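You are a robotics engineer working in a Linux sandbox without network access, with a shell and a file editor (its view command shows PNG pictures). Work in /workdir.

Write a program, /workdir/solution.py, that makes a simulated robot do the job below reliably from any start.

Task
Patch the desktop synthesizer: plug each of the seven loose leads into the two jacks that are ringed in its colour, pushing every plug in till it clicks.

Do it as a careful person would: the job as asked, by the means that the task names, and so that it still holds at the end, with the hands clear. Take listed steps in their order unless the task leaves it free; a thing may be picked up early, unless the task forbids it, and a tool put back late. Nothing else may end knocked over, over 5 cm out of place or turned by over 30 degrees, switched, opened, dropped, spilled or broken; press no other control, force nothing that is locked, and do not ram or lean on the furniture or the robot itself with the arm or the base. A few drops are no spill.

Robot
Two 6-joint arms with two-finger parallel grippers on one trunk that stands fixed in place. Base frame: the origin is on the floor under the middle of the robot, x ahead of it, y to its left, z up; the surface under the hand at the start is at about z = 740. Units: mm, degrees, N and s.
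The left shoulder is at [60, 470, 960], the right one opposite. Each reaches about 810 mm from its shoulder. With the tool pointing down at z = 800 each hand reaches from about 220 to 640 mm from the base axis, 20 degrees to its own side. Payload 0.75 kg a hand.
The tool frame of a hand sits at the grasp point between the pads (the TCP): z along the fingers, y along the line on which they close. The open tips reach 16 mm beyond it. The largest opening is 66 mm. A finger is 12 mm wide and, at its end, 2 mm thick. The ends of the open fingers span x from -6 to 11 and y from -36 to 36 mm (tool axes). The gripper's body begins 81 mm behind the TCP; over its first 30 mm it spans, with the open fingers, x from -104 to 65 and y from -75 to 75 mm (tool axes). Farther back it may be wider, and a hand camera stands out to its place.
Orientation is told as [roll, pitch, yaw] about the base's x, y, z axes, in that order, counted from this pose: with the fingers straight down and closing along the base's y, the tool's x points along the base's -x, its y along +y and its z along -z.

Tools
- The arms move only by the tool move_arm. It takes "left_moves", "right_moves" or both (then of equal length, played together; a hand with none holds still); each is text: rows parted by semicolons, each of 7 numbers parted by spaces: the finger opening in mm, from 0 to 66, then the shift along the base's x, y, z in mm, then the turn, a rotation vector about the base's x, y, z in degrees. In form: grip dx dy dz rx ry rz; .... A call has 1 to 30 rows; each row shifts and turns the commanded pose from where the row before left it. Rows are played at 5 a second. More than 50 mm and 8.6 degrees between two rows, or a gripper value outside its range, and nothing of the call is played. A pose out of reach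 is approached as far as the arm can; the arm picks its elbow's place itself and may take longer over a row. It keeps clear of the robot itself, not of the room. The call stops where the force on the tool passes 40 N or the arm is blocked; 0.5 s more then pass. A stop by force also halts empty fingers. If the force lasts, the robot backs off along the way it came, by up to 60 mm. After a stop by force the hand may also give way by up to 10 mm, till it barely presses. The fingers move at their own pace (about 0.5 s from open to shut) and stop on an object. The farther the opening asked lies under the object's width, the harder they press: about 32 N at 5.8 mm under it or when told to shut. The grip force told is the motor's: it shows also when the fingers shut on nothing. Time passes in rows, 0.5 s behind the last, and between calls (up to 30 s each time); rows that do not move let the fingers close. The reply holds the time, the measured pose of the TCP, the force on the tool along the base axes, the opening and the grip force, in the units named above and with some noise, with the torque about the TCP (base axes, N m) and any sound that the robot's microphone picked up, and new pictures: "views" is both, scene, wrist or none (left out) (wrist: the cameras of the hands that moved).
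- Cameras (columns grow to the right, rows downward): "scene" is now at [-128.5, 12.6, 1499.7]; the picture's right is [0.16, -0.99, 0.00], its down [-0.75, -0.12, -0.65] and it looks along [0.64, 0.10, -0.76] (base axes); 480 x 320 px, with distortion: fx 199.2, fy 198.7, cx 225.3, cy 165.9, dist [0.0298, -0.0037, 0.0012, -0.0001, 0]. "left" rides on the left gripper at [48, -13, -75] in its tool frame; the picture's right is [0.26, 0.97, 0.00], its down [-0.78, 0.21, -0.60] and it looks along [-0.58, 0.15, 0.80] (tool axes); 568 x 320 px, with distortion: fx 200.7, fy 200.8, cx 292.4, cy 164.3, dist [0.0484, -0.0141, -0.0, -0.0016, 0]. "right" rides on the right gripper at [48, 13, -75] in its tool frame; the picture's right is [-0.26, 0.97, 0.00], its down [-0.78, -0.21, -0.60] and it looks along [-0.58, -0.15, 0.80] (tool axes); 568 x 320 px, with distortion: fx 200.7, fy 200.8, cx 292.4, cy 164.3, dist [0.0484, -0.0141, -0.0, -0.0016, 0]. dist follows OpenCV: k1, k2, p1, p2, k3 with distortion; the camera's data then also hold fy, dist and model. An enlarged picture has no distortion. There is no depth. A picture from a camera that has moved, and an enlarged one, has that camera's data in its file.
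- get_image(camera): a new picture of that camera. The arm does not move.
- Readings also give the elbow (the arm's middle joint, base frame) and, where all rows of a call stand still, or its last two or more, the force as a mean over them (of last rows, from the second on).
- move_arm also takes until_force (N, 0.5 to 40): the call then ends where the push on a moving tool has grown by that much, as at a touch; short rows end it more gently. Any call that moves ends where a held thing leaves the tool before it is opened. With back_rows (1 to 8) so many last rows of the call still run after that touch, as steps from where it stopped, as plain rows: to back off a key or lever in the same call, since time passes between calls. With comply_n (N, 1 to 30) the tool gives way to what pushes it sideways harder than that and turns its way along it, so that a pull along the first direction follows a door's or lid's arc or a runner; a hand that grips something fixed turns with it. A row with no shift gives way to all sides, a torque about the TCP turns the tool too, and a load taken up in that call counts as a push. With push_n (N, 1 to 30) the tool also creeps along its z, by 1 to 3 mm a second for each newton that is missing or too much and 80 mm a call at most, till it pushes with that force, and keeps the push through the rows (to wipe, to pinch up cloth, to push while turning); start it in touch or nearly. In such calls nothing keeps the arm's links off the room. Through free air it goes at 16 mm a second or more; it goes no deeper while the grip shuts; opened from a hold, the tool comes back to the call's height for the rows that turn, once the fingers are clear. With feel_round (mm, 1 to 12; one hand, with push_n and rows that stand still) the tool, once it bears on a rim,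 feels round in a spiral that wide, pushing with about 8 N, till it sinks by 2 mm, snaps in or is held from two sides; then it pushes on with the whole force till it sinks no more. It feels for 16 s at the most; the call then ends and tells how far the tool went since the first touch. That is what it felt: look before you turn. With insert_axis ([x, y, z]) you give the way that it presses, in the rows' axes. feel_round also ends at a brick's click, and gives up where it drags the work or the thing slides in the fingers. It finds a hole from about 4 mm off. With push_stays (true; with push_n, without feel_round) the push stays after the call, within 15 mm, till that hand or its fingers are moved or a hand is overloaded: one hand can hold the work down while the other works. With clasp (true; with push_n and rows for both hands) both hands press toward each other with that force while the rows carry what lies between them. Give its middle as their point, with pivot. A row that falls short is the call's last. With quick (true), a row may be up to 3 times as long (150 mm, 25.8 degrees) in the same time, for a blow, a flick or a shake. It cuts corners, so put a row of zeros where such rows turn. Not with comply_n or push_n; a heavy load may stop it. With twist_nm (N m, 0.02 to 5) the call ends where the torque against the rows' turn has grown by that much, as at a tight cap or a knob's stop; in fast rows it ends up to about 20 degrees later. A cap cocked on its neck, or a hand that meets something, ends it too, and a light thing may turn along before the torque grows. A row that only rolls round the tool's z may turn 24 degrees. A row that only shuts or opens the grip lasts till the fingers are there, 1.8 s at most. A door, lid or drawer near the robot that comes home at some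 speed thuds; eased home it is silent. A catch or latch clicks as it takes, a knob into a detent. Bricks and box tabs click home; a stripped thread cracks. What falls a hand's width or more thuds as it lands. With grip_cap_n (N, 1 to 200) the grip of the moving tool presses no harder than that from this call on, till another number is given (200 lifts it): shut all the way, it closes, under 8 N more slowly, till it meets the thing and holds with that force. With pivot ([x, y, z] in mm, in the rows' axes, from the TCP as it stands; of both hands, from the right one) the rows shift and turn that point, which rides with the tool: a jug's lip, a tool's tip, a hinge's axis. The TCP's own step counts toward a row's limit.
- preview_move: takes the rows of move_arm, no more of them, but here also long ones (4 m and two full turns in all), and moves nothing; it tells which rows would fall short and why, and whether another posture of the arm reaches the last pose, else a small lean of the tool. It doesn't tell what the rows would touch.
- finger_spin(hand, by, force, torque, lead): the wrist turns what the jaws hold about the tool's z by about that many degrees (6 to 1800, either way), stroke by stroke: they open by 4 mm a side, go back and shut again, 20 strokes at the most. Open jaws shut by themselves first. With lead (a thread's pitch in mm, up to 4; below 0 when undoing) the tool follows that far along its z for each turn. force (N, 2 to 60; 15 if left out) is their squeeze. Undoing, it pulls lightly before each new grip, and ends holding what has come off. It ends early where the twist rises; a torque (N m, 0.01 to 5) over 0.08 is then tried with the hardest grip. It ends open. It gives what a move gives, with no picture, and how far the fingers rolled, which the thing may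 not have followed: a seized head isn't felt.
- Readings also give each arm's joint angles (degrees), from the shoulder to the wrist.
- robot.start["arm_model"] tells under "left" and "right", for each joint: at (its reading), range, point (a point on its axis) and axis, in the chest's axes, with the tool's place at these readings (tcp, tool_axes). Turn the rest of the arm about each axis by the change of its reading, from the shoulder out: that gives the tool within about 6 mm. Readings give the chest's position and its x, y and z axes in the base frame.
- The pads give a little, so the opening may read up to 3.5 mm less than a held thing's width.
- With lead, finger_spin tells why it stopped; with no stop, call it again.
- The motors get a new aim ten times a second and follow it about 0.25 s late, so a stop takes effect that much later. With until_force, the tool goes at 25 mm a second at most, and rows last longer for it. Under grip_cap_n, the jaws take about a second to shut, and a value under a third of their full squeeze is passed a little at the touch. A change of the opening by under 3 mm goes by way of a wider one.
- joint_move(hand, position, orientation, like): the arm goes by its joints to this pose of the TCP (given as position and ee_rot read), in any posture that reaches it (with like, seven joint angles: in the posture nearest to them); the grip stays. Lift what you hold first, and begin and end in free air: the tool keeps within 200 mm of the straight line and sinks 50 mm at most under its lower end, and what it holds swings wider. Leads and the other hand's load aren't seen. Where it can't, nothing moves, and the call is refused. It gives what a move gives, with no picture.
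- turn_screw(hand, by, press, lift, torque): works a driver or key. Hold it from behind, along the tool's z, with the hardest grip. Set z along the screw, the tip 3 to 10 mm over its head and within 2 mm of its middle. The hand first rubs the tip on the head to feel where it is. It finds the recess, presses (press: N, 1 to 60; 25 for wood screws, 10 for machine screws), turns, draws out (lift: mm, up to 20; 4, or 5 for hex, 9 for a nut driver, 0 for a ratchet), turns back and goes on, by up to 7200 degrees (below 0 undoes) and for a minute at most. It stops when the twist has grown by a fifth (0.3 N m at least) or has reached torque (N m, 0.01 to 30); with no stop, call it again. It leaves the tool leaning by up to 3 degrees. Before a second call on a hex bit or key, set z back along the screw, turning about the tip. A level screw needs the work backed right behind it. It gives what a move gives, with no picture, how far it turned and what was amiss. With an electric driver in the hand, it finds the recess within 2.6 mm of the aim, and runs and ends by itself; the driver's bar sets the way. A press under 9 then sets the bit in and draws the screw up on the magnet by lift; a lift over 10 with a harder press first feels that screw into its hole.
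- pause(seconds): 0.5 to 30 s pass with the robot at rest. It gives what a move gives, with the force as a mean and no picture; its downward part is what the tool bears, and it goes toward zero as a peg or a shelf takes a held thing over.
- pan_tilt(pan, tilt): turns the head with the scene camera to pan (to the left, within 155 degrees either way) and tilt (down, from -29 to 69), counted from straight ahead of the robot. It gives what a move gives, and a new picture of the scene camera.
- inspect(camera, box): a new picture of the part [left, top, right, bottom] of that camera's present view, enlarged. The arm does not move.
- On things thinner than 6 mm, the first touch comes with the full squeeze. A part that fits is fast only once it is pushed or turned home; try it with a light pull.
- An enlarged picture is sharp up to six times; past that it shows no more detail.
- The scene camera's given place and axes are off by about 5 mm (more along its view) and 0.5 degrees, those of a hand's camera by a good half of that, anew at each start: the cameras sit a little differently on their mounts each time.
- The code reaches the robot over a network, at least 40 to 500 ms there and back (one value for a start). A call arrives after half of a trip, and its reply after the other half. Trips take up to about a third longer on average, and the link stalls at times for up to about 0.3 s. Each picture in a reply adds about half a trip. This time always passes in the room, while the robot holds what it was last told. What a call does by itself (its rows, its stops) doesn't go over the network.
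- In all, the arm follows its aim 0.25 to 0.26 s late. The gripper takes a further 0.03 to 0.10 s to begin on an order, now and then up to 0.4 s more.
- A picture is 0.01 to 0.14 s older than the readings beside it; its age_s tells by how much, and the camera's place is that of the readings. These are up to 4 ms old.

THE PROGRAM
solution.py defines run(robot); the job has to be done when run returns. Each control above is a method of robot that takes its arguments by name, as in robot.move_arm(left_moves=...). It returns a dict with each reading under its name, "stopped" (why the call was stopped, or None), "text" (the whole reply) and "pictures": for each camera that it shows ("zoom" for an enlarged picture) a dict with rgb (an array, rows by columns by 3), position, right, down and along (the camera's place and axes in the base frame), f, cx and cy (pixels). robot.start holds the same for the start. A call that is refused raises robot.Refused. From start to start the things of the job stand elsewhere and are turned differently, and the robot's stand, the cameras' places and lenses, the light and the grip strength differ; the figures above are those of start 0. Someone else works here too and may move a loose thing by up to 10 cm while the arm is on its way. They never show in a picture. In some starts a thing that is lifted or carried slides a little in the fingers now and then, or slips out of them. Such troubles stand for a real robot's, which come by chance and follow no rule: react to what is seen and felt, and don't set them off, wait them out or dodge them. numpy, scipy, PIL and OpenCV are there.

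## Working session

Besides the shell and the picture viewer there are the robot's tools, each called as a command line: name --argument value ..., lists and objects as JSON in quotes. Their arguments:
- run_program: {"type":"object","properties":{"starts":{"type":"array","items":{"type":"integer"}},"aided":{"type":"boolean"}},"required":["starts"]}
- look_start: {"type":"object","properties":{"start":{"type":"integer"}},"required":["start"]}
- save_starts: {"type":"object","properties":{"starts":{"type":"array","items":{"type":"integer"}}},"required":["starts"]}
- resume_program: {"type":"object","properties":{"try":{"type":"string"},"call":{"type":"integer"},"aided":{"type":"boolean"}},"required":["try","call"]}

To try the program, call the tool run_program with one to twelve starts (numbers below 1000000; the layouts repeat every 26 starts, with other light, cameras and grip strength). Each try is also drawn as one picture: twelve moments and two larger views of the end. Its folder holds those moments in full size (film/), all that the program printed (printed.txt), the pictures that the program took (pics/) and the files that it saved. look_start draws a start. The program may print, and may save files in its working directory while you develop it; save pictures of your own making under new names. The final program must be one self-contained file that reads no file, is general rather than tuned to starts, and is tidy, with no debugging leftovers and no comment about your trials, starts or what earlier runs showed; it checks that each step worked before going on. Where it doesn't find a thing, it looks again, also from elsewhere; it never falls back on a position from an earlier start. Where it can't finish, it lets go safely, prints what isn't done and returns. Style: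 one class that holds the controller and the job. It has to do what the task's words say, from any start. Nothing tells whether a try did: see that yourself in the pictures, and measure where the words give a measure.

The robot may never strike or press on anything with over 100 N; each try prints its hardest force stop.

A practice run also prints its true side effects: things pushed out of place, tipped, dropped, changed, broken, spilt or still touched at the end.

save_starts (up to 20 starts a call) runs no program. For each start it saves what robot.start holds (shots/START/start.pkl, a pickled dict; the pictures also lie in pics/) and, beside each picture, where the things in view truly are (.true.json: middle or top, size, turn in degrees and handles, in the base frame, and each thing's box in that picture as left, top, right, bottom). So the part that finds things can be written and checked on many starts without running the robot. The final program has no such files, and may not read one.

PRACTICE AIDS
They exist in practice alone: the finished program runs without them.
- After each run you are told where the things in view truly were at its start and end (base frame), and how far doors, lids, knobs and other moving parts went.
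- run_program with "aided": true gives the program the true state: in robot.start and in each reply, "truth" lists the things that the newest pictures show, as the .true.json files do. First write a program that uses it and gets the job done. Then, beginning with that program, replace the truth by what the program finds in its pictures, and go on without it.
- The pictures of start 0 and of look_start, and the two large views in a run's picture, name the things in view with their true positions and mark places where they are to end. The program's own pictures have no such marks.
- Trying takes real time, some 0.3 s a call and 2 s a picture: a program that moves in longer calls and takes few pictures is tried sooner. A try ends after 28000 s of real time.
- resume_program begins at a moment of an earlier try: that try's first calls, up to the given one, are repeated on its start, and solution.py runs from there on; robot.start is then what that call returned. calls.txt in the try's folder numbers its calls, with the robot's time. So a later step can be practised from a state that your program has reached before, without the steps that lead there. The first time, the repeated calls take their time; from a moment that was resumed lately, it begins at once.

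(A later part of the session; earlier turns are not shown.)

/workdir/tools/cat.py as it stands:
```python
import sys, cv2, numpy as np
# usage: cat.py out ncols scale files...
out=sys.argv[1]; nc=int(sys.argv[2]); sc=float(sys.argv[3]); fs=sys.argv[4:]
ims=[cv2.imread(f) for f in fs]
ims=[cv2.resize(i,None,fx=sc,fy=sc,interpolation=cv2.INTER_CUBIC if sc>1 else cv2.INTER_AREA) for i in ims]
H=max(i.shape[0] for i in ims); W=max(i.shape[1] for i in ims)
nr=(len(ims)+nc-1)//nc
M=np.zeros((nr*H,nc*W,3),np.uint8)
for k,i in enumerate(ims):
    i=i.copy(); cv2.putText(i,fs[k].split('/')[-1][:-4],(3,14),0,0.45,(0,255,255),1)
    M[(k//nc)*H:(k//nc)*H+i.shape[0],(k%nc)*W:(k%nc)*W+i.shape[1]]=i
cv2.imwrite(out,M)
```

```bash
cd /workdir && sed -n 1,340p src/d_job.py
```

```text
class Patcher:
    """Drives the two arms and plugs the leads into the synthesizer."""

    def __init__(self, robot):
        self.robot = robot
        self.state, self.poses = {}, {}
        self.take(robot.start)
        self.scene, self.lens = None, robot.start['pictures']
        self.aim = dict(self.poses)
        self.side = {hand: np.zeros(6) for hand in HANDS}
        self.gap = dict.fromkeys(HANDS, 66.)
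        self.eye, self.cast = {}, {}
        self.sightings = {hand: np.c_[0.02 * np.eye(3), np.zeros(3)] for hand in HANDS}
        for hand in HANDS:
            if hand not in self.lens: continue  #D
            picture, (p, R) = self.lens[hand], self.poses[hand]
            self.eye[hand] = R.T @ camera_axes(picture), (picture['position'] - p) @ R
        self.panel, self.rings, self.palette, self.edge = None, {}, {}, WORKSPACE[0, 0]
        self.seated, self.last_seen, self.ground = set(), {}, None
        self.socket, self.hole = None, None
        self.random, self.setbacks = np.random.default_rng(0), 0
        self.busy, self.held, self.facets = None, None, None

    # Moving.

    def take(self, reply):
        self.state.update(reply)
        for hand in HANDS:
            if hand + '_position' in reply:
                R = Rotation.from_euler('xyz', reply[hand + '_ee_rot'], degrees=True).as_matrix()
                self.poses[hand] = np.array(reply[hand + '_position'], float), R @ TOOL_DOWN
        return reply

    def call(self, tool, **arguments):
        return self.take(getattr(self.robot, tool)(**arguments))

    def joints(self, hand):
        return inverse(hand, *self.poses[hand])

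    def neutral(self, hand):
        """The command under which the hand stays where it is without pushing."""
        q = self.joints(hand)
        return forward(hand, q + sag(q))

    def command(self, hand, poses, gap=None, touch=False):
        """Plays commanded poses as rows; a stop is a trouble unless a touch is expected."""
        self.gap[hand] = self.gap[hand] if gap is None else gap
        rows = []
        for p, R in poses:
            shift, spin = p - self.aim[hand][0], rotvec(R @ self.aim[hand][1].T)
            count = int(max(norm(shift) / 49.9, norm(spin) / 8.55)) + 1
            rows += [' '.join(f'{value:.4f}' for value in (self.gap[hand], *shift / count, *spin / count))] * count
            self.aim[hand] = p, R
        for k in range(0, len(rows), 30):
            reply = self.call('move_arm', **{hand + '_moves': '; '.join(rows[k:k + 30])})
            if reply['stopped']:
                self.aim[hand] = self.neutral(hand)
                say('   STOP', reply['stopped'][:90])  #D
                if touch:
                    break
                raise Trouble(reply['stopped'])
        return reply

    def follow(self, hand, path, gap=None, speed=45., still=0, trim=0., touch=False):
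        """Follows a joint path, making up for the joints' sag and friction."""
        poses, last = [], path[0]
        for q in paced(hand, path, speed):
            moving = abs(q - last) > 0.03
            self.side[hand], last = np.where(moving, np.sign(q - last), self.side[hand]), np.where(moving, q, last)
            poses.append(forward(hand, q + sag(q) + self.side[hand] * FRICTION + trim))
        reply = self.command(hand, poses + poses[-1:] * still, gap, touch)
        say('    miss', self.poses[hand][0] - forward(hand, path[-1])[0], self.joints(hand))  #D
        return reply

    def trim(self, hand):
        """By how much more than foreseen the joints trail their command; true while the hand is free."""
        q = self.joints(hand)
        return np.clip(wrap(inverse(hand, *self.aim[hand]) - q - sag(q) - self.side[hand] * FRICTION), -TRIM, TRIM)

    def line(self, hand, p, R=None, **options):
        """Moves the tool straight to a pose."""
        start, axes = self.poses[hand]
        t = np.linspace(0, 1, 25)[:, None]
        spin = np.zeros(3) if R is None else rotvec(R @ axes.T)
        path = inverse(hand, start + (p - start) * t, rotmat(spin * t) @ axes)
        return self.follow(hand, np.unwrap(path, period=360, axis=0), **options)

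    def press(self, hand, p, R, force, trim, rows=5):
        """Eases the tool to a pose while a force builds up at the held plug's tip."""
        q = inverse(hand, p, R)
        places, axes = forward(hand, q + np.vstack([np.zeros(6), 0.01 * np.eye(6)]))
        tips = places + axes @ (self.held[1] + TIP * self.held[0][:, 0])
        torques = np.degrees(tips[1:] - tips[0]) / 10 @ force
        self.side[hand] = np.where(abs(torques) > STIFFNESS * np.radians(FRICTION) / 2, np.sign(torques), self.side[hand])
        goal = q + sag(q) + self.side[hand] * FRICTION + trim + np.degrees(torques / STIFFNESS)
        path = np.linspace(inverse(hand, *self.aim[hand]), goal, rows + 1)[1:]
        return self.command(hand, zip(*forward(hand, path)))

    def carry(self, hand, stations, wrist, **options):
        """Takes the held plug's middle through stations while the wrist turns; each station has its share of that turn."""
        (p, R), now = self.poses[hand], self.joints(hand)[3:]
        knots = np.array([[*p + R @ self.held[1], 0]] + [[*point, share] for point, share in stations])
        dense = np.vstack([np.linspace(a, b, 20) for a, b in zip(knots, knots[1:])])
        self.follow(hand, steer(hand, self.held[1], dense[:, :3], now + (wrist - now) * dense[:, 3:]), **options)

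    def swing(self, hand, p, R):
        """Goes by the joints to a pose in free air."""
        q = inverse(hand, p, R)
        try:
            reply = self.call('joint_move', hand=hand, position=p.tolist(), like=np.insert(q * JOINT_SIGNS[hand], 2, 0).tolist(),
                              orientation=Rotation.from_matrix(R @ TOOL_DOWN).as_euler('xyz', degrees=True).tolist())
        except self.robot.Refused:
            now, t = self.joints(hand), np.linspace(0, 1, 40)[:, None]
            start = self.poses[hand][0]
            say('REFUSED')  #D
            return self.follow(hand, steer(hand, np.zeros(3), start + (p - start) * t, now[3:] + (q - now)[3:] * t))
        self.aim[hand] = self.neutral(hand) if reply['stopped'] else (p, R)
        if reply['stopped']:
            raise Trouble(reply['stopped'])

    def park(self, hand):
        self.swing(hand, np.array([360., SHOULDER[hand][1], 1040.]), tool_axes(0., 10., 0.))

    def grip(self, hand, gap):
        self.command(hand, [self.neutral(hand)] * 2, gap)

    def withdraw(self):
        """The hand at work lets go, backs out along its fingers, rises and parks."""
        hand, self.held = self.busy, None
        if hand:
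            if self.gap[hand] < 17:
                self.grip(hand, 17.)
            (p, R), wrist = self.poses[hand], self.joints(hand)[3:]
            if p[2] < 890:
                back = p + unit(UP - R[:, 2]) * 60
                path = np.vstack([np.linspace(p, back, 10), np.linspace(back, [*back[:2], 980.], 10)])
                self.follow(hand, steer(hand, np.zeros(3), path, np.tile(wrist, (20, 1))), speed=35.)
            self.park(hand)
        self.busy = None

    # Seeing.

    def zoom(self, hand, points):
        """An enlarged picture of these points from a hand's camera."""
        (p, R), (axes, eye) = self.poses[hand], self.eye[hand]
        lens = self.lens[hand]
        size, uv = np.array(lens['rgb'].shape[1::-1]), pixels(lens, ((points - p) @ R - eye) @ axes)
        half = size * np.clip((np.ptp(uv, axis=0) / size).max(), 0.2, 0.98) / 2
        centre = np.clip((uv.min(0) + uv.max(0)) / 2, half, size - half)
        box = np.r_[centre - half, centre + half].astype(int).tolist()
        picture = dict(self.call('inspect', camera=hand, box=box)['pictures']['zoom'])
        R = camera_axes(picture) @ axes.T
        self.poses[hand] = picture['position'] - R @ eye, R
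        return picture

    def mount(self, hand):
        """How far the hand's camera sits from its given place, in tool axes."""
        return np.linalg.solve(self.sightings[hand][:, :3], self.sightings[hand][:, 3])

    def sight_fingers(self, hand, picture):
        """Learns about the camera's mount from where the open fingertips show."""
        p, R = self.poses[hand]
        for finger in finger_points(self.gap[hand]):
            ray = sight_finger(picture, p + finger[:12] @ R.T)
            if ray is not None:
                across = np.eye(3) - np.outer(ray @ R, ray @ R)
                self.sightings[hand] += np.c_[across, across @ (finger[2] - (picture['position'] - p) @ R)]

    def placed(self, hand, picture):
        return {**picture, 'position': picture['position'] + self.poses[hand][1] @ self.mount(hand)}

    def fingers(self, hand, sections):
        """Corners of the fingers' outer sections, the finger on the camera's side first."""
        p, R = self.poses[hand]
        points = finger_points(self.state[hand + '_finger_gap'])[:, :4 * sections]
        return p + points[::-1 if self.eye[hand][1][1] > 0 else 1] @ R.T

    def colours(self, hand):
        return {name: colour * self.cast[hand] for name, colour in self.palette.items()}

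    def survey(self, low, high):
        """Enlarged pictures from the head that cover a part of the table."""
        uv = project(self.scene, np.array([[x, y, TABLE] for x in (low[0], high[0]) for y in (low[1], high[1])]))
        size, tile = np.array(self.scene['rgb'].shape[1::-1]), np.array([96, 64])
        first, last = np.clip(uv.min(0), 0, size - tile), np.clip(uv.max(0) - tile, 0, size - tile)
        counts = np.ceil(np.maximum(last - first, 0) / (tile - 3)).astype(int) + 1
        corners = itertools.product(*(np.linspace(a, b, n) if n > 1 else [(a + b) / 2] for a, b, n in zip(first, last, counts)))
        return [self.scene] + [self.robot.inspect(camera='scene', box=np.r_[corner, corner + tile].astype(int).tolist())
                               ['pictures']['zoom'] for corner in corners]

    def jack(self, index, panel=None):
        axes, origin = panel or self.panel
        return origin + JACKS[index] @ axes.T

    def front_zone(self):
        return np.maximum(self.panel[1][:2] - [260, 310], WORKSPACE[0]), self.panel[1][:2] + [50, 310]

    def read_panel(self):
        """Finds the synthesizer and the colours of its rings; tells whether each colour has two."""
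        self.panel, score = find_grid([self.scene])
        pictures = self.survey(*self.front_zone())
        self.panel, score = find_grid(pictures)
        colours = np.median(plan_view(pictures, self.jack(slice(None))[:, None] + circle(8.5, 24)), 1)
        hues, saturations, values = hsv(colours / colours[colours.min(1).argmax()])
        self.rings = {jack: 'white' if saturations[jack] < 0.25 else min(HUES, key=lambda name: abs(wrap(hues[jack] - HUES[name])))
                      for jack in range(len(JACKS)) if values[jack] > 0.4}
        self.palette = {name: colours[self.jacks_of(name)].mean(0) for name in set(self.rings.values())}
        x, y = self.panel[1][:2]
        self.palette['table'] = np.median(plan_view(pictures, plan_grid((x - 125, y - 300), (x - 75, y + 300), 4., TABLE)), (0, 1))
        for hand in HANDS:
            self.cast[hand] = table_colour(self.lens[hand]['rgb'], self.palette['table']) / self.palette['table']
        self.read_ground(pictures)
        self.edge = self.ground[0][np.argmax(cv2.blur(self.ground[1], (1, 9)).mean(1) > 0.6), 0, 0]
        say('panel', self.panel[1], bearing(self.panel[0][:, 0]), score, 'edge', self.edge, self.rings)  #D
        return all(len(self.jacks_of(name)) == 2 for name in [*HUES, 'white'])

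    def read_ground(self, pictures):
        """Maps where the table in front of the synthesizer is bare."""
        P = plan_grid(*self.front_zone(), 2., TABLE)
        view = plan_view(pictures, P)
        wood = table_colour(view, self.palette['table'])
        likeness = np.degrees(np.arccos(np.clip(unit(view) @ unit(wood), -1, 1)))
        self.ground = P, (ramp(likeness, 6, 4) * ramp(norm(view) / norm(wood), 0.55, 0.7)).astype(np.float32)

    def jacks_of(self, name):
        return [jack for jack, ring in self.rings.items() if ring == name]

    def open_jacks(self, name):
        return [jack for jack in self.jacks_of(name) if jack not in self.seated]

    def loose_plugs(self, pictures, low, high, names):
        """For each lead, its plugs that lie on this part of the table."""
        P = plan_grid(low, high, 1., TABLE + PLUG_RADIUS)
        view, found = plan_view(pictures, P), {}
        for name in names:
            candidates = find_plugs(lead_map(view, self.palette, name), P)
            say('  seen', name, [(round(s, 2), m.round(), round(yaw)) for s, m, yaw in candidates])  #D
            found[name] = [Plug(middle, yaw) for score, middle, yaw in candidates if score > 0.5][:len(self.open_jacks(name))]
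        return found

    def find_lead(self, name):
        """The lead's loose plugs: looked for where they were last seen, then on the whole table."""
        zones = [self.front_zone(), WORKSPACE]
        pictures = self.survey(*zones[0])
        self.read_ground(pictures)
        draw_plan(pictures, *zones[0])  #D
        if name in self.last_seen:
            around = np.clip(self.last_seen.pop(name)[:2] + [[-95, -150], [95, 150]], *WORKSPACE)
            zones[0] = around
        for k, zone in enumerate(zones):
            if k or not np.array_equal(zone, self.front_zone()):
                pictures = pictures + self.survey(*zone)[1:]
            plugs = self.loose_plugs(pictures, *zone, [name])[name]
            if len(plugs) == len(self.open_jacks(name)):
                break
        return plugs

    def spot_plug(self, hand, name, plug, reach):
        """The lying plug as the hand's camera sees it, within reach of where it is expected."""
        p, R = self.poses[hand]
        picture = self.zoom(hand, np.vstack([plug.middle + circle(reach + 32, 8), p + finger_points(self.gap[hand] + 28)[:, 2] @ R.T]))
        note('spot', picture=picture, hand=hand, name=name, plug=tuple(plug), reach=reach, pose=(p, R), gap=self.gap[hand], mount=self.mount(hand), palette=self.colours(hand))  #D
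        self.sight_fingers(hand, picture)
        picture = self.placed(hand, picture)
        self.cast[hand] = table_colour(picture['rgb'], self.colours(hand)['table']) / self.palette['table']
        maps = lead_map(picture['rgb'], self.colours(hand), name)
        if reach > 10:
            P = plan_grid(plug.middle - reach - 45, plug.middle + reach + 45, 1., plug.middle[2])
            found = [Plug(middle, yaw) for _, middle, yaw in find_plugs(sample(maps, project(picture, P)), P)
                     if norm(middle - plug.middle) < reach and abs(wrap(yaw - plug.yaw)) < 30]
            if not found:
                draw(picture, plug.middle, lying(plug.yaw))  #D
                raise Trouble('the plug is not where it was seen')
            plug = min(found, key=lambda other: norm(other.middle - plug.middle))
        shown = finger_mask(picture, self.fingers(hand, 4))
        axes, middle, agreement = fit_plug(picture, maps[..., 0], shown, lying(plug.yaw), plug.middle, (6, 6, 8, 12, 5))
        say('   spot', middle, bearing(axes[:, 0]), 'pitch', -np.degrees(axes[2, 0]), 'agree', agreement, 'mount', self.mount(hand))  #D
        draw(picture, middle, axes)  #D
        if agreement < 0.35:
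            raise Trouble('the plug does not show clearly')
        if reach <= 10:
            count, facets, exact = match_plug(picture, maps[..., 2], shown, lying(bearing(axes[:, 0])), middle, 12)
            say('   exact', (exact - middle) @ axes, 'pitch', -np.degrees(facets[2, 0]), 'count', round(count))  #D
            if count > 30:
                axes, middle = facets, exact
        return Plug(middle, bearing(axes[:, 0]))

    def spot_held(self, hand, name, picture):
        """Measures where the plug sits between the fingers; an earlier measure stands unless the picture shows a slip."""
        p, R = self.poses[hand]
        axes, middle = R @ self.held[0], p + R @ self.held[1]
        maps, shown = lead_map(picture['rgb'], self.colours(hand), name), finger_mask(picture, self.fingers(hand, 3)[:1])
        note('held', picture=picture, hand=hand, name=name, pose=(p, R), held=self.held, facets=self.facets, gap=self.state[hand + '_finger_gap'], palettes=[self.colours(hand)])  #D
        pale, pitch, needed = maps[..., 2], 12, 25
        if self.facets is not None:
            pale, pitch = 0 * pale, 4
            needed = max(needed, 10 + gauge_plug(picture, pale, shown, R @ self.facets, middle, (0.4, 0.2, 0.2, 0.5, 0.5, 4))[0])
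        _, rough, _ = fit_plug(picture, maps[..., 0], shown, axes, middle, (5, 2, 2, 5, 2))
        count, facets, middle = match_plug(picture, pale, shown, axes, rough, pitch)
        say('   held', ((middle - p) @ R - self.held[1]) @ self.held[0], 'pitch', -np.degrees(facets[:, 0] @ axes[:, 2]), 'count', round(count), 'needed', round(needed), 'angle', np.degrees(np.arccos(facets[:, 0] @ R[:, 2])), 'SLIP' * int(count > needed and self.facets is not None))  #D
        if count > needed:
            up = unit(np.cross(facets[:, 0], axes[:, 1]))
            self.held = R.T @ np.c_[facets[:, 0], np.cross(up, facets[:, 0]), up], (middle - p) @ R
            self.facets = R.T @ facets
        if self.facets is not None:  #D
            draw_edges(picture, p + R @ self.held[1], R @ self.facets)  #D

    def spot_panel(self, hand, jack, panel, spread):
        """The panel's pose as the hand's camera sees it, and the picture, which also shows what is over the jack."""
        pivot = self.jack(jack, panel)
        picture = self.zoom(hand, np.vstack([pivot + circle(45 + 2.5 * spread[0], 8), pivot + UP * (62 + spread[0])]))
        picture = self.placed(hand, picture)
        note('panel', picture=picture, hand=hand, jack=jack, panel=panel, spread=spread, palette=self.colours(hand), seated=set(self.seated), rings=self.rings)  #D
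        maps = ring_maps(picture['rgb'], self.colours(hand))
        spread = np.repeat(spread, 3)
        panel = seek_rings(picture, maps, self.rings, panel, pivot, spread)
        panel, count = fit_rings(picture, maps, self.rings, panel, pivot, spread)
        say('   panel', hand, self.jack(jack, panel) - pivot, rotvec(panel[0] @ self.panel[0].T), 'count', count)  #D
        draw_rings(picture, panel)  #D
        if count < 40:
            raise Trouble('the rings do not show clearly')
        return panel, picture

    # Planning.

    def obstacles(self, plug=None):
        """Boxes to keep clear of; what stands farther out than a plug is taken to be tall."""
        boxes = [(*self.panel, (-49, -155, -PANEL_HEIGHT), (79, 155, 0)), (*self.panel, (52, -140, 0), (72, 140, 20)),
                 (np.eye(3), 0, (-500, -900, 0), (STAND_FRONT, 900, STAND_TOP))]
        boxes += [(*self.panel, JACKS[jack] - [5.5, 5.5, 0], JACKS[jack] + [5.5, 5.5, FRONT - TAIL]) for jack in self.seated]
        if plug and abs(plug.middle[1] - self.panel[1][1]) > 170:
            near = max(plug.middle[0] + 55, self.panel[1][0] + 20)
            boxes.append((np.eye(3), 0, (near, plug.middle[1] - 250, 0), (1200, plug.middle[1] + 250, TABLE + 190)))
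        return boxes

    def grasp_costs(self, hand, middles, yaws, boxes, grasps):
        """Costs of having the fingers round lying plugs (rows) with each grasp (columns)."""
        lean, skew = abs(grasps[:, 2:].T)
```

```bash
cd /workdir && sed -n 340,800p src/d_job.py; cat src/z_dev.py; cat mk.py
```

```text
        lean, skew = abs(grasps[:, 2:].T)
        return pose_cost(hand, *grasp_pose(middles[:, None], yaws[:, None], grasps), 24., boxes) + lean * (12 + skew) / 720 + (skew / 36) ** 2

    def pick_costs(self, hand, plug, grasps):
        R = tool_axes(0., *grasps.T[:3])
        sight = (R @ unit(grip_point(R) - self.eye[hand][1])[..., None])[..., 0]
        costs = self.grasp_costs(hand, plug.middle[None], np.array([plug.yaw]), self.obstacles(plug), grasps)[0]
        return costs + ramp(np.degrees(np.arccos(-sight[:, 2])), 25, 60) ** 2 * 3 + self.whim(len(grasps))

    def whim(self, count):
        """Chance costs that grow with the setbacks, so that a failed step is tried another way."""
        return self.random.uniform(0, 0.5 * self.setbacks, count)

    def jack_costs(self, hand, held, jack):
        """Costs of seating a plug in this jack, for each azimuth of the fingers on the panel."""
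        p, R = tool_pose(held, self.jack(jack) + UP * FRONT, self.panel[0] @ standing(AZIMUTHS))
        q = inverse(hand, p, R)
        lever = np.cross(R[:, :, 2], UP)[:, None] @ (turn(2, q[:, 0]) @ turn(1, q[:, 1] + q[:, 2]))[:, :, 2:]
        return pose_cost(hand, p, R, 14., self.obstacles()) + 2 * lever.ravel() ** 2

    def plan_plugging(self, name, plugs):
        """The best way to plug in one of these plugs from where it lies: cost, hand, plug, grasp, jack."""
        best = (np.inf,)
        for hand, jack in itertools.product(HANDS, self.open_jacks(name)):
            seating = {tilt: self.jack_costs(hand, holding(tilt, 180.), jack).min() for tilt in set(PLUGGING[:, 0])}
            for plug in plugs:
                slack = [norm((other.middle - self.jack(jack))[:2]) for other in plugs if other is not plug]
                for grasp, picking in zip(PLUGGING, self.pick_costs(hand, plug, PLUGGING)):
                    if picking < 3 and max(slack, default=0) < SLACK:
                        cost = seating[grasp[0]] + picking + 0.5 * (JACKS[jack, 0] > 0) + abs(grasp[0] - 40) / 30
                        best = min(best, (cost, hand, plug, grasp, jack), key=lambda plan: plan[0])
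        return best

    def spot_costs(self, name, middles, yaws):
        """Costs of laying a plug at these places, to be plugged in from there."""
        P, bare = self.ground
        footprint = middles[:, None] + patch(np.arange(-24, 31, 6), np.arange(-15, 16, 5)) @ np.swapaxes(turn(2, yaws), 1, 2)
        clutter = 1 - sample(bare, (footprint - P[0, 0])[..., 1::-1] / 2).mean(1)
        distance = norm(middles[:, None, :2] - self.jack(self.jacks_of(name))[:, :2]).min(1)
        costs = 4 * clutter + (np.maximum(distance - 120, 0) / 50) ** 2 + (np.maximum(self.edge + 45 - middles[:, 0], 0) / 20) ** 2
        grasps = PLUGGING[(PLUGGING[:, 0] == 40) & ((PLUGGING[:, 2] == 0) | (PLUGGING[:, 3] == 0))]
        costs += np.min([self.grasp_costs(hand, middles, yaws, self.obstacles()[:3], grasps).min(1) for hand in HANDS], 0)
        return costs + self.whim(len(costs))

    def plan_laying(self, name, plugs):
        """The best way to lay the lead before the synthesizer: cost, hand, plug, grasp, place, and where its mate is to land."""
        axes, origin = self.panel
        u, v, turns = np.array(list(itertools.product(np.arange(-75., -150, -12), np.arange(-300., 301, 30), (-90, 90)))).T
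        middles = origin + np.c_[u, v, np.full(len(u), PLUG_RADIUS - PANEL_HEIGHT)] @ axes.T
        yaws, landings = turns + bearing(axes[:, 0]), [None] * len(u)
        if len(self.open_jacks(name)) == 2:
            costs, span = self.spot_costs(name, middles, yaws), (v[:, None] - v) * np.sign(turns)[:, None]
            pairs = np.where((turns == -turns[:, None]) & (span >= 300) & (span <= 330),
                             costs + (330 - span) / 200 + ((u[:, None] - u) / 40) ** 2, np.inf)
            costs, landings = costs + pairs.min(1), middles[pairs.argmin(1)]
        else:  # the cable turns the plug to point away from its seated mate
            away = (middles - self.jack([jack for jack in self.jacks_of(name) if jack in self.seated][0]))[:, :2]
            swing = wrap(bearing(away) - yaws)
            costs = self.spot_costs(name, middles, yaws + swing) + (np.maximum(norm(away) - 185, 0) / 20) ** 2 + (swing / 60) ** 2
            yaws = yaws + swing / 2
        chosen, best = np.argsort(costs)[:50], (np.inf,)
        for hand in HANDS:
            picking = np.array([self.pick_costs(hand, plug, MOVING) for plug in plugs])
            if np.isfinite(picking).any():
                laying = self.grasp_costs(hand, middles[chosen], yaws[chosen], self.obstacles()[:3], MOVING)
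                totals = picking[:, None] + laying + costs[chosen, None]
                i, j, k = np.unravel_index(totals.argmin(), totals.shape)
                plan = totals[i, j, k], hand, plugs[i], MOVING[k], Plug(middles[chosen[j]], yaws[chosen[j]]), landings[chosen[j]]
                best = min(best, plan, key=lambda plan: plan[0])
        return best

    # The job.

    def pick(self, hand, name, plug, grasp):
        """Takes a lying plug, coming down along the camera's line of sight. Gives the table's height as the arm reads it."""
        self.busy = hand
        held = holding(*grasp[:2])
        seen = plug  #D
        wide = 0.45 * abs(grasp[3])
        for distance, gap, reach in ((65, 44., 36.), (20, 26 + wide, 6.), (-1.5, 19 + wide, None)):
            p, R = grasp_pose(plug.middle, plug.yaw, grasp)
            sight = R @ unit(grip_point(R) - self.eye[hand][1] - self.mount(hand))
            if distance > 50:
                high = np.r_[(p - sight * 110)[:2], 1000.]
                self.swing(hand, *forward(hand, steer(hand, np.zeros(3), high, inverse(hand, p - sight * 110, R)[3:])))
            self.line(hand, p - sight * distance, R, gap=gap, speed=45. if distance > 50 else 15. if reach else 9., touch=not reach)
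            if reach:
                plug = self.spot_plug(hand, name, plug, reach)
        say('   offset', plug.middle - seen.middle, 'touch', self.poses[hand][0] - p, self.state[hand + '_ft_force'])  #D
        p, R = self.neutral(hand)
        if self.command(hand, [(p - UP, R)] * 3, 0., touch=True)['stopped']:
            self.grip(hand, 0.)
        say('   gap', self.state[hand + '_finger_gap'])  #D
        self.held, self.facets = held, None
        self.check_hold(hand)
        p, R = self.poses[hand]
        self.spot_held(hand, name, self.placed(hand, self.zoom(hand, p + (held[1] + patch((-20, 38), (-10, 10)) @ held[0].T) @ R.T)))
        return (p + R @ held[1])[2] - PLUG_RADIUS

    def check_hold(self, hand):
        if not 7.5 < self.state[hand + '_finger_gap'] < 13:
            self.held = None
            raise Trouble('the fingers do not hold the plug')

    def lay(self, hand, place, lean, landing, table):
        """Lays the held plug down; a loose mate is first lifted clear and let down at the landing."""
        p, R = self.poses[hand]
        start, goal = p + R @ self.held[1], np.r_[place.middle[:2], table + PLUG_RADIUS]
        p, R = tool_pose(self.held, goal, lying(place.yaw, lean))
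        wrist = inverse(hand, p + UP * 40, R)[3:]
        if landing is None:
            level = max(start[2], goal[2]) + 75
            self.carry(hand, [(np.r_[start[:2], level], 0), (np.r_[goal[:2], level], 1)], wrist, speed=35.)
        else:
            top = TABLE + LEAD_HANG + 100
            over = np.r_[(landing - heading(place.yaw) * 15)[:2], top]
            self.carry(hand, [(np.r_[start[:2], top], 0)], wrist)
            self.carry(hand, [(over, 1)], wrist, speed=30., still=3)
            self.check_hold(hand)
            peek('over')  #D
            self.carry(hand, [(over - UP * 105, 0), (goal + UP * 40, 0)], wrist, speed=25.)
        self.check_hold(hand)
        self.line(hand, p - UP, R, speed=15., touch=True)

    def tip(self, hand):
        """Where the held plug's tip is."""
        p, R = self.poses[hand]
        return p + R @ (self.held[1] + TIP * self.held[0][:, 0])

    def sight_jack(self, hand, jack, spread):
        """Renews the hand's own idea of the jack: its hole's place and its axes. Gives the picture."""
        self.socket, picture = self.spot_panel(hand, jack, self.socket, spread)
        offset = (self.jack(jack, self.socket) - self.tip(hand)) @ self.socket[0]
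        self.hole = self.tip(hand) + self.panel[0] @ offset
        self.socket = self.socket[0], self.hole - self.socket[0] @ JACKS[jack]
        say('   tip', -offset, 'slant', np.degrees(np.arccos(-self.poses[hand][1] @ self.held[0][:, 0] @ self.socket[0][:, 2])))  #D
        return picture

    def push(self, hand, trim):
        """Pushes the held plug down harder and harder for as long as its pin is in the hole. Tells whether it clicked."""
        p, R = self.poses[hand]
        for force in (7., 11., 15., 20., 26.):
            reply = self.press(hand, np.r_[p[:2], self.poses[hand][0][2] - 2.5], R, -force * UP, trim, rows=3)
            say('   push', force, (self.tip(hand) - self.hole) @ self.panel[0], self.state[hand + '_ft_force'])  #D
            if 'snap' in str(reply.get('heard')):
                return True
            if force > 10 and self.tip(hand)[2] > self.hole[2] - 3.5:
                break
        return False

    def plug_in(self, hand, name, jack):
        """Stands the held plug over the jack, glides its tip into the hole and pushes it in till it clicks."""
        def hover(height):
            return tool_pose(self.held, self.hole + aside + height * glide - TIP * axes[:, 0], axes)

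        def depth():
            return self.hole[2] - self.tip(hand)[2]

        azimuth = AZIMUTHS[self.jack_costs(hand, self.held, jack).argmin()]
        self.socket, self.hole, aside = self.panel, self.jack(jack), np.zeros(3)
        axes = self.panel[0] @ standing(azimuth)
        radial = bearing(self.hole - SHOULDER[hand])
        oblique = wrap(bearing(axes[:, 2] * -1) - radial)
        glide = UP - 0.9 * heading(radial + np.copysign(np.clip(abs(oblique), 25, 65), oblique))
        (p, R), (now, turned) = hover(45), self.poses[hand]
        start, goal = now + turned @ self.held[1], p + R @ self.held[1]
        lifted = start + (goal - start) * [0.15, 0.15, 1]
        self.carry(hand, [(start + UP * 30, 0), (lifted, 0.1), (goal, 1)], inverse(hand, p, R)[3:], speed=35.)
        self.check_hold(hand)
        self.sight_jack(hand, jack, (10., 2.5))
        axes = self.socket[0] @ standing(azimuth)
        say('   azimuth', azimuth, 'oblique', oblique, 'glide', glide)  #D
        for attempt in range(5):
            self.line(hand, *hover(14), speed=20.)
            self.line(hand, *hover(9))
            self.check_hold(hand)
            self.spot_held(hand, name, self.sight_jack(hand, jack, (2.5, 1.)))
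            for height in (5, 2, -1.5):
                trim = self.trim(hand)
                self.line(hand, *hover(height), trim=trim)
            if self.push(hand, trim):
                self.seated.add(jack)
                return
            picture = self.sight_jack(hand, jack, (2.5, 1.))
            if depth() < 3:
                sight = self.tip(hand) - picture['position']
                slide = sight * -depth() / -(sight @ self.socket[0][:, 2])
                self.held = self.held[0], self.held[1] + slide @ self.poses[hand][1]
                say('   MISS slide', slide @ unit(sight))  #D
            p, R = self.poses[hand]
            self.line(hand, p + UP * (depth() + 10), R, speed=8.)
        raise Trouble('the plug has not clicked in')

    def advance(self, name):
        """Does the next step for a lead: plugs in one end, or lays the lead where that can be done."""
        plugs = self.find_lead(name)
        if not plugs:
            raise Trouble('no loose plug is to be seen')
        cost, *steps = self.plan_plugging(name, plugs) if len(plugs) == len(self.open_jacks(name)) else (np.inf,)
        say(' plugging', cost, steps)  #D
        if np.isfinite(cost):
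            hand, plug, grasp, jack = steps
            table = self.pick(hand, name, plug, grasp)
            try:
                self.plug_in(hand, name, jack)
            except Trouble:
                if self.held:
                    self.lay(hand, plug, grasp[2], None, table)
                raise
        else:
            cost, *steps = self.plan_laying(name, plugs)
            say(' laying', cost, steps)  #D
            if not np.isfinite(cost):
                raise Trouble('no hand can take its plug')
            hand, plug, grasp, place, landing = steps
            self.lay(hand, place, grasp[2], landing, self.pick(hand, name, plug, grasp))
        self.withdraw()

    def order(self):
        """The leads in the order of work: what lies before the synthesizer, then from the front row to the back."""
        found = self.loose_plugs(self.survey(*WORKSPACE), *WORKSPACE, [*HUES, 'white'])
        self.last_seen = {name: np.mean([plug.middle for plug in plugs], 0) for name, plugs in found.items() if plugs}
        aside = {name: abs(self.last_seen.get(name, self.panel[1])[1] - self.panel[1][1]) > 150 for name in found}
        return sorted(found, key=lambda name: (aside[name], JACKS[self.jacks_of(name), 0].sum(), JACKS[self.jacks_of(name), 1].sum()))

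    def run(self):
        for hand in HANDS:
            self.park(hand)
        self.scene = self.call('pan_tilt', pan=0, tilt=52)['pictures']['scene']
        if not restore(self):  #D
            self.read_panel()
            self.names = self.order()
        for name in self.names[:LIMIT]:
            self.setbacks = 0
            for _ in range(8):
                if not self.open_jacks(name):
                    break
                keep(self, name)  #D
                try:
                    self.advance(name)
                except Trouble as trouble:
                    print(f'{name} lead: {trouble}')
                    self.setbacks += 1
                    self.withdraw()
        keep(self, 'end')  #D
        draw_plan(self.survey(*self.front_zone()), *self.front_zone())  #D


def run(robot):
    robot = Counted(robot)  #D
    Patcher(robot).run()
    finish()  #D


import sys, pickle, base64, time
np.set_printoptions(precision=1, suppress=True, linewidth=220, legacy='1.25')
DEV = {'calls': 0, 'n': 0, 'ims': {}}
class Counted:
    def __init__(s, robot):
        s._r = robot; DEV['robot'] = s; DEV['out'] = sys.stdout; sys.stdout = open('out.txt', 'w', buffering=1); DEV['calls'] = BASE; DEV['time'] = 0; DEV['t0'] = time.time()
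    def __getattr__(s, k):
        v = getattr(s._r, k)
        if k in ('start', 'Refused'): return v
        def f(**a):
            DEV['calls'] += 1; r = v(**a); DEV['time'] = r.get('time', DEV['time'])
            if r.get('heard'): say('   heard', r['heard'], k)
            for p in (r.get('pictures') or {}).values(): p['call'] = DEV['calls']
            return r
        return f
def say(*a): print(f"{DEV['calls']:4d}", *[round(float(x), 2) if isinstance(x, (float, np.floating)) else x for x in a])
def note(kind, **k):
    for key in ('picture', 'side'):
        if key in k: k[key] = dict(k[key]); k[key]['rgb'] = cv2.imencode('.jpg', k[key]['rgb'], [cv2.IMWRITE_JPEG_QUALITY, 97, cv2.IMWRITE_JPEG_SAMPLING_FACTOR, cv2.IMWRITE_JPEG_SAMPLING_FACTOR_444])[1]
    pickle.dump((kind, DEV['calls'], k), open('notes.pkl', 'ab'))
def dots(picture, P, colour):
    im = DEV['ims'].setdefault(picture['call'], picture['rgb'][:, :, ::-1].copy())
    for old in list(DEV['ims'])[:-4]: del DEV['ims'][old]
    for u, v in project(picture, P):
        if abs(u) + abs(v) < 9000: cv2.circle(im, (int(u * 4), int(v * 4)), 4, colour, -1, cv2.LINE_AA, 2)
    cv2.imwrite(f"v{picture['call']:04d}.jpg", im)
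def draw(picture, middle, axes):
    dots(picture, np.vstack([plug_rim(picture['position'], middle[None], axes[None, :, 0], np.zeros(1), 0)[0][0], middle + TIP * axes[:, 0]]), (255, 255, 0))
def draw_edges(picture, middle, axes):
    dots(picture, middle + plug_edges((picture['position'] - middle) @ axes)[0][::2] @ axes.T, (255, 255, 0))
def draw_rings(picture, panel):
    dots(picture, (JACKS[:, None] + circle(RING, 8)).reshape(-1, 3) @ panel[0].T + panel[1], (255, 0, 255))
def draw_plan(pictures, low, high):
    cv2.imwrite(f"s{DEV['calls']:04d}.jpg", plan_view(pictures, plan_grid(low, high + 90 * np.array([1, 0]), 1., TABLE + 5))[::-1, ::-1, ::-1].astype(np.uint8))
def peek(tag):
    if PEEK: cv2.imwrite(f"p{DEV['calls'] + 1:04d}.jpg", DEV['robot'].inspect(camera='scene', box=[120, 20, 360, 180])['pictures']['zoom']['rgb'][:, :, ::-1]); say('  peek', tag)
KEYS = ('panel', 'rings', 'palette', 'edge', 'seated', 'last_seen', 'sightings', 'cast', 'names', 'eye', 'lens')
def keep(job, name):
    say(f"== {name} t={DEV['time']} real={time.time() - DEV['t0']:.0f} seated={sorted(job.seated)}")
    pickle.dump({**{k: getattr(job, k) for k in KEYS}, 'lens': {h: {**job.lens[h], 'rgb': np.zeros((320, 568, 0))} for h in HANDS}}, open(f"state{DEV['calls']:04d}.pkl", 'wb'))
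def restore(job):
    if RESUME: job.__dict__.update(pickle.loads(base64.b64decode(RESUME)))
    return bool(RESUME)
def finish():
    lines = open('out.txt').read().split('\n'); sys.stdout = DEV['out']
    print('\n'.join([l[:110] for l in lines if l and not l[:4].strip().isdigit()] + [l for l in lines if '== end' in l]))
#!/usr/bin/env python3
"""mk.py [final] [limit=N] [peek=1] [resume=runs/xxx:call]"""
import sys,base64,re
a=dict(x.split('=') if '=' in x else (x,1) for x in sys.argv[1:])
src=''.join(open(f'/workdir/src/{f}.py').read() for f in ('a_math','b_kin','c_see','d_job'))
if 'final' in a:
    src=''.join(l for l in src.splitlines(True) if not l.rstrip().endswith('#D'))
else:
    res,base='',0
    if 'resume' in a:
        d,c=a['resume'].split(':'); base=int(c); res=base64.b64encode(open(f'{d}/state{base:04d}.pkl','rb').read()).decode()
    src+=open('/workdir/src/z_dev.py').read()+f"LIMIT={a.get('limit',7)}\nPEEK={a.get('peek',0)}\nBASE={base}\nRESUME={res!r}\n"
open('/workdir/solution.py','w').write(src); compile(src,'solution.py','exec')
```

```bash
cd /workdir && ls runs | tail -20; ls runs/025_start0 | head -30; ls tools dev; cat tools/t_plan.py; cat tools/lib.py; cat tools/ed.py; cat tools/brief.sh; nproc
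```

```text
016_start19
017_start2
017_start6
018_start0
019_start0
020_start0
021_start0
021_start3
021_start5
021_start7
022_start0
023_start0
024_start0
024_start3
024_start5
024_start7
025_start0
025_start3
025_start5
025_start7
calls.txt
film
film.png
notes.pkl
out.txt
pics
printed.txt
s0015.jpg
s0039.jpg
s0054.jpg
s0077.jpg
s0096.jpg
s0119.jpg
s0142.jpg
s0160.jpg
s0184.jpg
s0208.jpg
s0226.jpg
s0250.jpg
s0266.jpg
s0276.jpg
s0286.jpg
s0296.jpg
s0306.jpg
s0316.jpg
s0334.jpg
s0357.jpg
s0424.jpg
s0436.jpg
s0448.jpg
dev:
base.py
e1.py
e10.py
e11.py
e2.py
e3.py
e4.py
e5.py
e6.py
e7.py
e8.py
e9.py
e_creep.py
e_slant.py
e_stiff.py
kin.py
panel.py
pic.py

tools:
brief.sh
cat.py
ed.py
exp.sh
lib.py
mont.py
mosaic.py
t2.py
t3.py
t_col.py
t_creep.py
t_det.py
t_dim.py
t_f3.py
t_fing.py
t_fing2.py
t_fit.py
t_gauge.py
t_gauge2.py
t_held.py
t_lay.py
t_map.py
t_pairs.py
t_panel.py
t_plan.py
t_sag.py
t_stiff.py
t_tips.py
import sys,pickle,time
exec(open('/workdir/solution.py').read())
def say(*a): print(*[round(float(x), 2) if isinstance(x, (float, np.floating)) else x for x in a])
for s in map(int,sys.argv[1:]):
    S=pickle.load(open(f'runs/015_start{s}/survey.pkl','rb'))
    class Rb: start=pickle.load(open(f'shots/{s}/start.pkl','rb'))
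    J=Patcher(Rb); J.scene=S['scene']; J.survey=lambda *a:[S['scene']]+S['tiles']
    t=time.time(); print(J.read_panel(),time.time()-t)
    cv2.imwrite(f'tmp/g{s}.png',(J.ground[1][::-1,::-1]*255).astype(np.uint8))
    _say=say; say=lambda *a:0
    names=J.order(); print(names,time.time()-t)
    for n in names:
        t=time.time(); plugs=J.find_lead(n); c,*p=J.plan_plugging(n,plugs); t1=time.time()
        if np.isfinite(c): print(n,'PLUG',round(c,2),*p,round(t1-t,1))
        else: c,*p=J.plan_laying(n,plugs); print(n,'LAY',round(c,2),*[(x.middle[:2],round(x.yaw)) if isinstance(x,Plug) else x for x in p],round(t1-t,1),round(time.time()-t1,1))
        for j in J.jacks_of(n): print('     ',j,[(h[0],*np.round(J.jack_cost(h,40.,j),1)) for h in HANDS],end=''); J.seated.add(j)
        print()
    say=_say
import sys,pickle,glob,time,json
for f in ('a_math','b_kin','c_see'): exec(open(f'/workdir/src/{f}.py').read())
np.set_printoptions(precision=2,suppress=True,linewidth=200)
def load(path):
    path=path.replace('.png','').replace('.json','')
    c=json.load(open(path+'.json')); c={k:(np.array(v) if isinstance(v,list) else v) for k,v in c.items()}
    c['rgb']=cv2.imread(path+'.png')[:,:,::-1].copy(); return c
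def pose_of(r,h): return np.array(r[h+'_position'],float), Rotation.from_euler('xyz',r[h+'_ee_rot'],degrees=True).as_matrix()@TOOL_DOWN
def tile(ims,n):
    h=max(i.shape[0] for i in ims); w=max(i.shape[1] for i in ims)
    ims=[np.pad(i,((0,h-i.shape[0]),(0,w-i.shape[1]),(0,0))) for i in ims]; ims+=[ims[0]*0]*(-len(ims)%n)
    return np.vstack([np.hstack(ims[i:i+n]) for i in range(0,len(ims),n)])
def notes(run):
    out=[]; f=open(f'/workdir/runs/{run}/notes.pkl','rb')
    while True:
        try: kind,call,k=pickle.load(f)
        except EOFError: return out
        for key in ('picture','side'):
            if key in k: k[key]['rgb']=cv2.imdecode(k[key]['rgb'],1)
        out.append((kind,call,k))
import re
class F:
    def __init__(s, name): s.p=f'/workdir/src/{name}.py'; s.t=open(s.p).read()
    def sub(s, old, new, count=1):
        assert old in s.t, old[:80]
        s.t=s.t.replace(old,new,count) if count else s.t.replace(old,new)
    def method(s, name, text):
        m=re.search(r'    def %s\(.*?(?=\n    def |\n    # [A-Z][a-z ]*\.\n\n|\n\ndef run)'%name, s.t, re.S); assert m, name
        s.t=s.t[:m.start()]+text.strip('\n')+'\n'+s.t[m.end():] if text else s.t[:m.start()]+s.t[m.end()+1:]
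    def func(s, name, text):
        m=re.search(r'^def %s\(.*?(?=\n\ndef |\Z)'%name, s.t, re.S|re.M); assert m, name
        s.t=s.t[:m.start()]+text.strip('\n')+'\n'+s.t[m.end():] if text else s.t[:m.start()]+s.t[m.end()+2:]
    def save(s): open(s.p,'w').write(s.t)
#!/bin/bash
grep -v " miss \|seen\|panel \|exact\|offset\|push\| tip \| spot \|azim" $1/out.txt | sed 's/array(//g; s/Plug(middle=//g; s/\([0-9]\.[0-9]\)[0-9]\{5,\}/\1/g; s/  */ /g; s/, 745.2\])//g; s/ seated=.*//; s/\.\([],]\)/\1/g; s/ move_arm//; s/stopped in row//; s/the force on the tool passed its limit//' | cut -c1-130 | grep -v " gap\| held" 
2
```

View /workdir/start0/pics/000_scene.png

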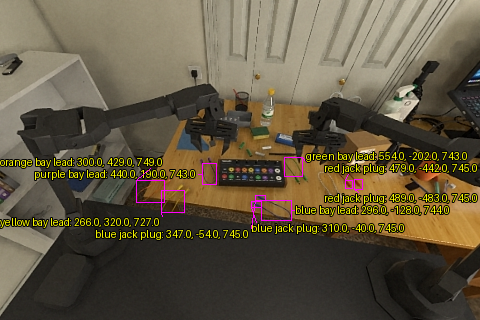

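```bash
cd /workdir && ls runs/025_start3/s*.jpg | tr '\n' ' '; python3 tools/cat.py tmp/a.png 3 0.8 $(ls runs/025_start3/s*.jpg | head -12); tools/brief.sh runs/025_start3 | head -90
```

```text
runs/025_start3/s0021.jpg runs/025_start3/s0042.jpg runs/025_start3/s0067.jpg runs/025_start3/s0085.jpg runs/025_start3/s0110.jpg runs/025_start3/s0131.jpg runs/025_start3/s0157.jpg runs/025_start3/s0183.jpg runs/025_start3/s0203.jpg runs/025_start3/s0229.jpg runs/025_start3/s0248.jpg runs/025_start3/s0266.jpg runs/025_start3/s0288.jpg runs/025_start3/s0315.jpg runs/025_start3/s0351.jpg runs/025_start3/s0376.jpg runs/025_start3/s0398.jpg runs/025_start3/s0423.jpg runs/025_start3/s0492.jpg runs/025_start3/s0506.jpg runs/025_start3/s0520.jpg runs/025_start3/s0534.jpg runs/025_start3/s0548.jpg runs/025_start3/s0562.jpg runs/025_start3/s0582.jpg runs/025_start3/s0610.jpg runs/025_start3/s0635.jpg runs/025_start3/s0656.jpg runs/025_start3/s0681.jpg runs/025_start3/s0698.jpg runs/025_start3/s0773.jpg runs/025_start3/s0790.jpg runs/025_start3/s0807.jpg runs/025_start3/s0842.jpg runs/025_start3/s0860.jpg  17 == green t=5.0 real=20
 22 plugging inf []
 22 laying 0.85 ['right', [ 457.8, -288.4, yaw=180.0), [-15, 0, 0, 0]), [ 369. , -148.5, yaw=-88.5), [361.1, 151.4]
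 38 == green t=43.8 real=107
 42 plugging 0.14 ['left', [324.7, 136.2, yaw=80.0), [ 40, 180, 0, 0]), 1]
 60 heard snap
 63 == green t=72.3 real=172
 67 plugging inf []
 67 laying 2.89 ['right', [391.6, -96.4, yaw=-140.0), [-15, 0, 12, 0]), [367.4, -88.6, yaw=-100.2), None]
 81 == green t=100.9 real=232
 85 plugging 0.25 ['left', [368. , -80. , yaw=-90.0), [ 40, 180, 0, 0]), 5]
 103 heard snap
 106 == white t=130.4 real=297
 111 plugging inf []
 111 laying 2.08 ['right', [ 359.1, -353.7, yaw=145.3), [-35, 0, 0, 0]), [ 372.1, -268.5, yaw=-88.5), [364.2, 31.4]
 124 STOP  4 (right hand):  at 40 N (the reading
 127 == white t=163.5 real=361
 131 plugging 0.23 ['right', [ 365.6, -265. , yaw=-100.0), [ 40, 180, 0, 12]), 8]
 150 heard snap
 153 == white t=193.3 real=428
 157 plugging 0.72 ['right', [329.2, 10.9, yaw=90.0), [ 40, 180, 0, 0]), 17]
 176 heard snap
 179 == purple t=223.6 real=498
 184 plugging inf []
 184 laying 3.01 ['left', [453.8, 234. , yaw=0.0), [ 15, 180, 0, 0]), [363.5, 61.4, yaw=91.5), [ 395.3, -237.9]
 199 == purple t=255.1 real=567
 203 plugging 0.18 ['right', [ 368.1, -208.5, yaw=-69.9), [ 40, 180, 0, 0]), 6]
 222 heard snap
 225 == purple t=284.5 real=669
 229 plugging 5.4 ['right', [374.3, 57.8, yaw=130.0), [ 30, 180, -12, -36]), 16]
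purple lead: the rings do not show clearly
 244 == purple t=312.2 real=748
 248 plugging inf []
 248 laying 3.59 ['right', [387.6, 56.8, yaw=150.0), [-15, 0, -12, 0]), [ 357.7, -178.8, yaw=-106.9), None]
 262 == purple t=338.4 real=814
 266 plugging 2.58 ['right', [ 360. , -176. , yaw=-90.0), [ 35, 180, 0, 12]), 16]
purple lead: the rings do not show clearly
 284 == purple t=368.6 real=932
 288 plugging 2.76 ['right', [ 366.9, -163.6, yaw=-80.0), [ 35, 180, 0, 12]), 16]
 308 heard snap
 311 == blue t=399.6 real=1066
 326 plugging 0.19 ['left', [339.3, 111.3, yaw=50.0), [ 40, 180, 0, 0]), 3]
 344 heard snap
 347 == blue t=430.4 real=1179
 351 plugging 3.84 ['left', [378.1, 84.6, yaw=110.0), [ 35, 180, -12, -36]), 14]
 369 heard snap
 372 == red t=458.4 real=1264
 377 plugging inf []
 377 laying 1.49 ['right', [ 454.3, -421.1, yaw=160.0), [-35, 0, 0, 0]), [366.6, -58.6, yaw=-88.5), [358.8, 241.3]
 384 STOP  2 (right hand):  at 40 N (the reading
 393 heard thud
 394 == red t=491.5 real=1339
 398 plugging 0.22 ['left', [298. , 260. , yaw=59.9), [ 40, 180, 0, 12]), 0]
 416 heard snap
 419 == red t=521.4 real=1398
 423 plugging 1.49 ['left', [403. , 223. , yaw=-10.0), [ 40, 180, 0, 0]), 11]
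 442 MISS slide -2.83
 452 MISS slide -0.07
 462 MISS slide 0.53
 472 MISS slide -0.9
 482 MISS slide 0.78
red lead: the plug has not clicked in
 488 == red t=601.3 real=1627
 502 == red t=601.3 real=1638
 516 == red t=601.3 real=1650
 530 == red t=601.3 real=1661
 544 == red t=601.3 real=1673
 558 == orange t=601.3 real=1685
 563 plugging inf []
 563 laying 1.44 ['left', [348.9, 403.1, yaw=-30.0), [0, 0, 0, 0]), [361.9, 121.4, yaw=91.5), [ 381.7, -178.2]
 578 == orange t=647.4 real=1761
 582 plugging 2.97 ['right', [364.8, 119. , yaw=100.0), [ 35, 180, 0, -24]), 15]
 603 heard snap
 606 == orange t=682.1 real=1875
 610 plugging 1.81 ['left', [ 340. , -143.3, yaw=-100.0), [ 40, 180, 0, 12]), 12]
 628 heard snap
 631 == yellow t=712.2 real=1957
 636 plugging inf []
 636 laying 1.89 ['left', [386.5, 312.3, yaw=-10.0), [ 35, 180, 0, 0]), [ 368.2, -118.6, yaw=-88.5), [360.3, 181.3]
 652 == yellow t=748.6 real=2031
 656 plugging 1.74 ['left', [ 362. , -124. , yaw=-100.0), [ 35, 180, 0, 24]), 10]
 674 heard snap
 677 == yellow t=779.8 real=2107
 681 plugging inf []
 681 laying 2.49 ['left', [337.1, 63.3, yaw=150.0), [ 0, 180, 12, 0]), [366.6, -58.6, yaw=-107.8), None]
 694 == yellow t=802.0 real=2152
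 698 plugging 3.24 ['left', [366. , -58.4, yaw=-100.5), [ 30, 180, 0, 12]), 13]
 743 MISS slide -1.09
 753 MISS slide -0.04
 763 MISS slide -0.3
```

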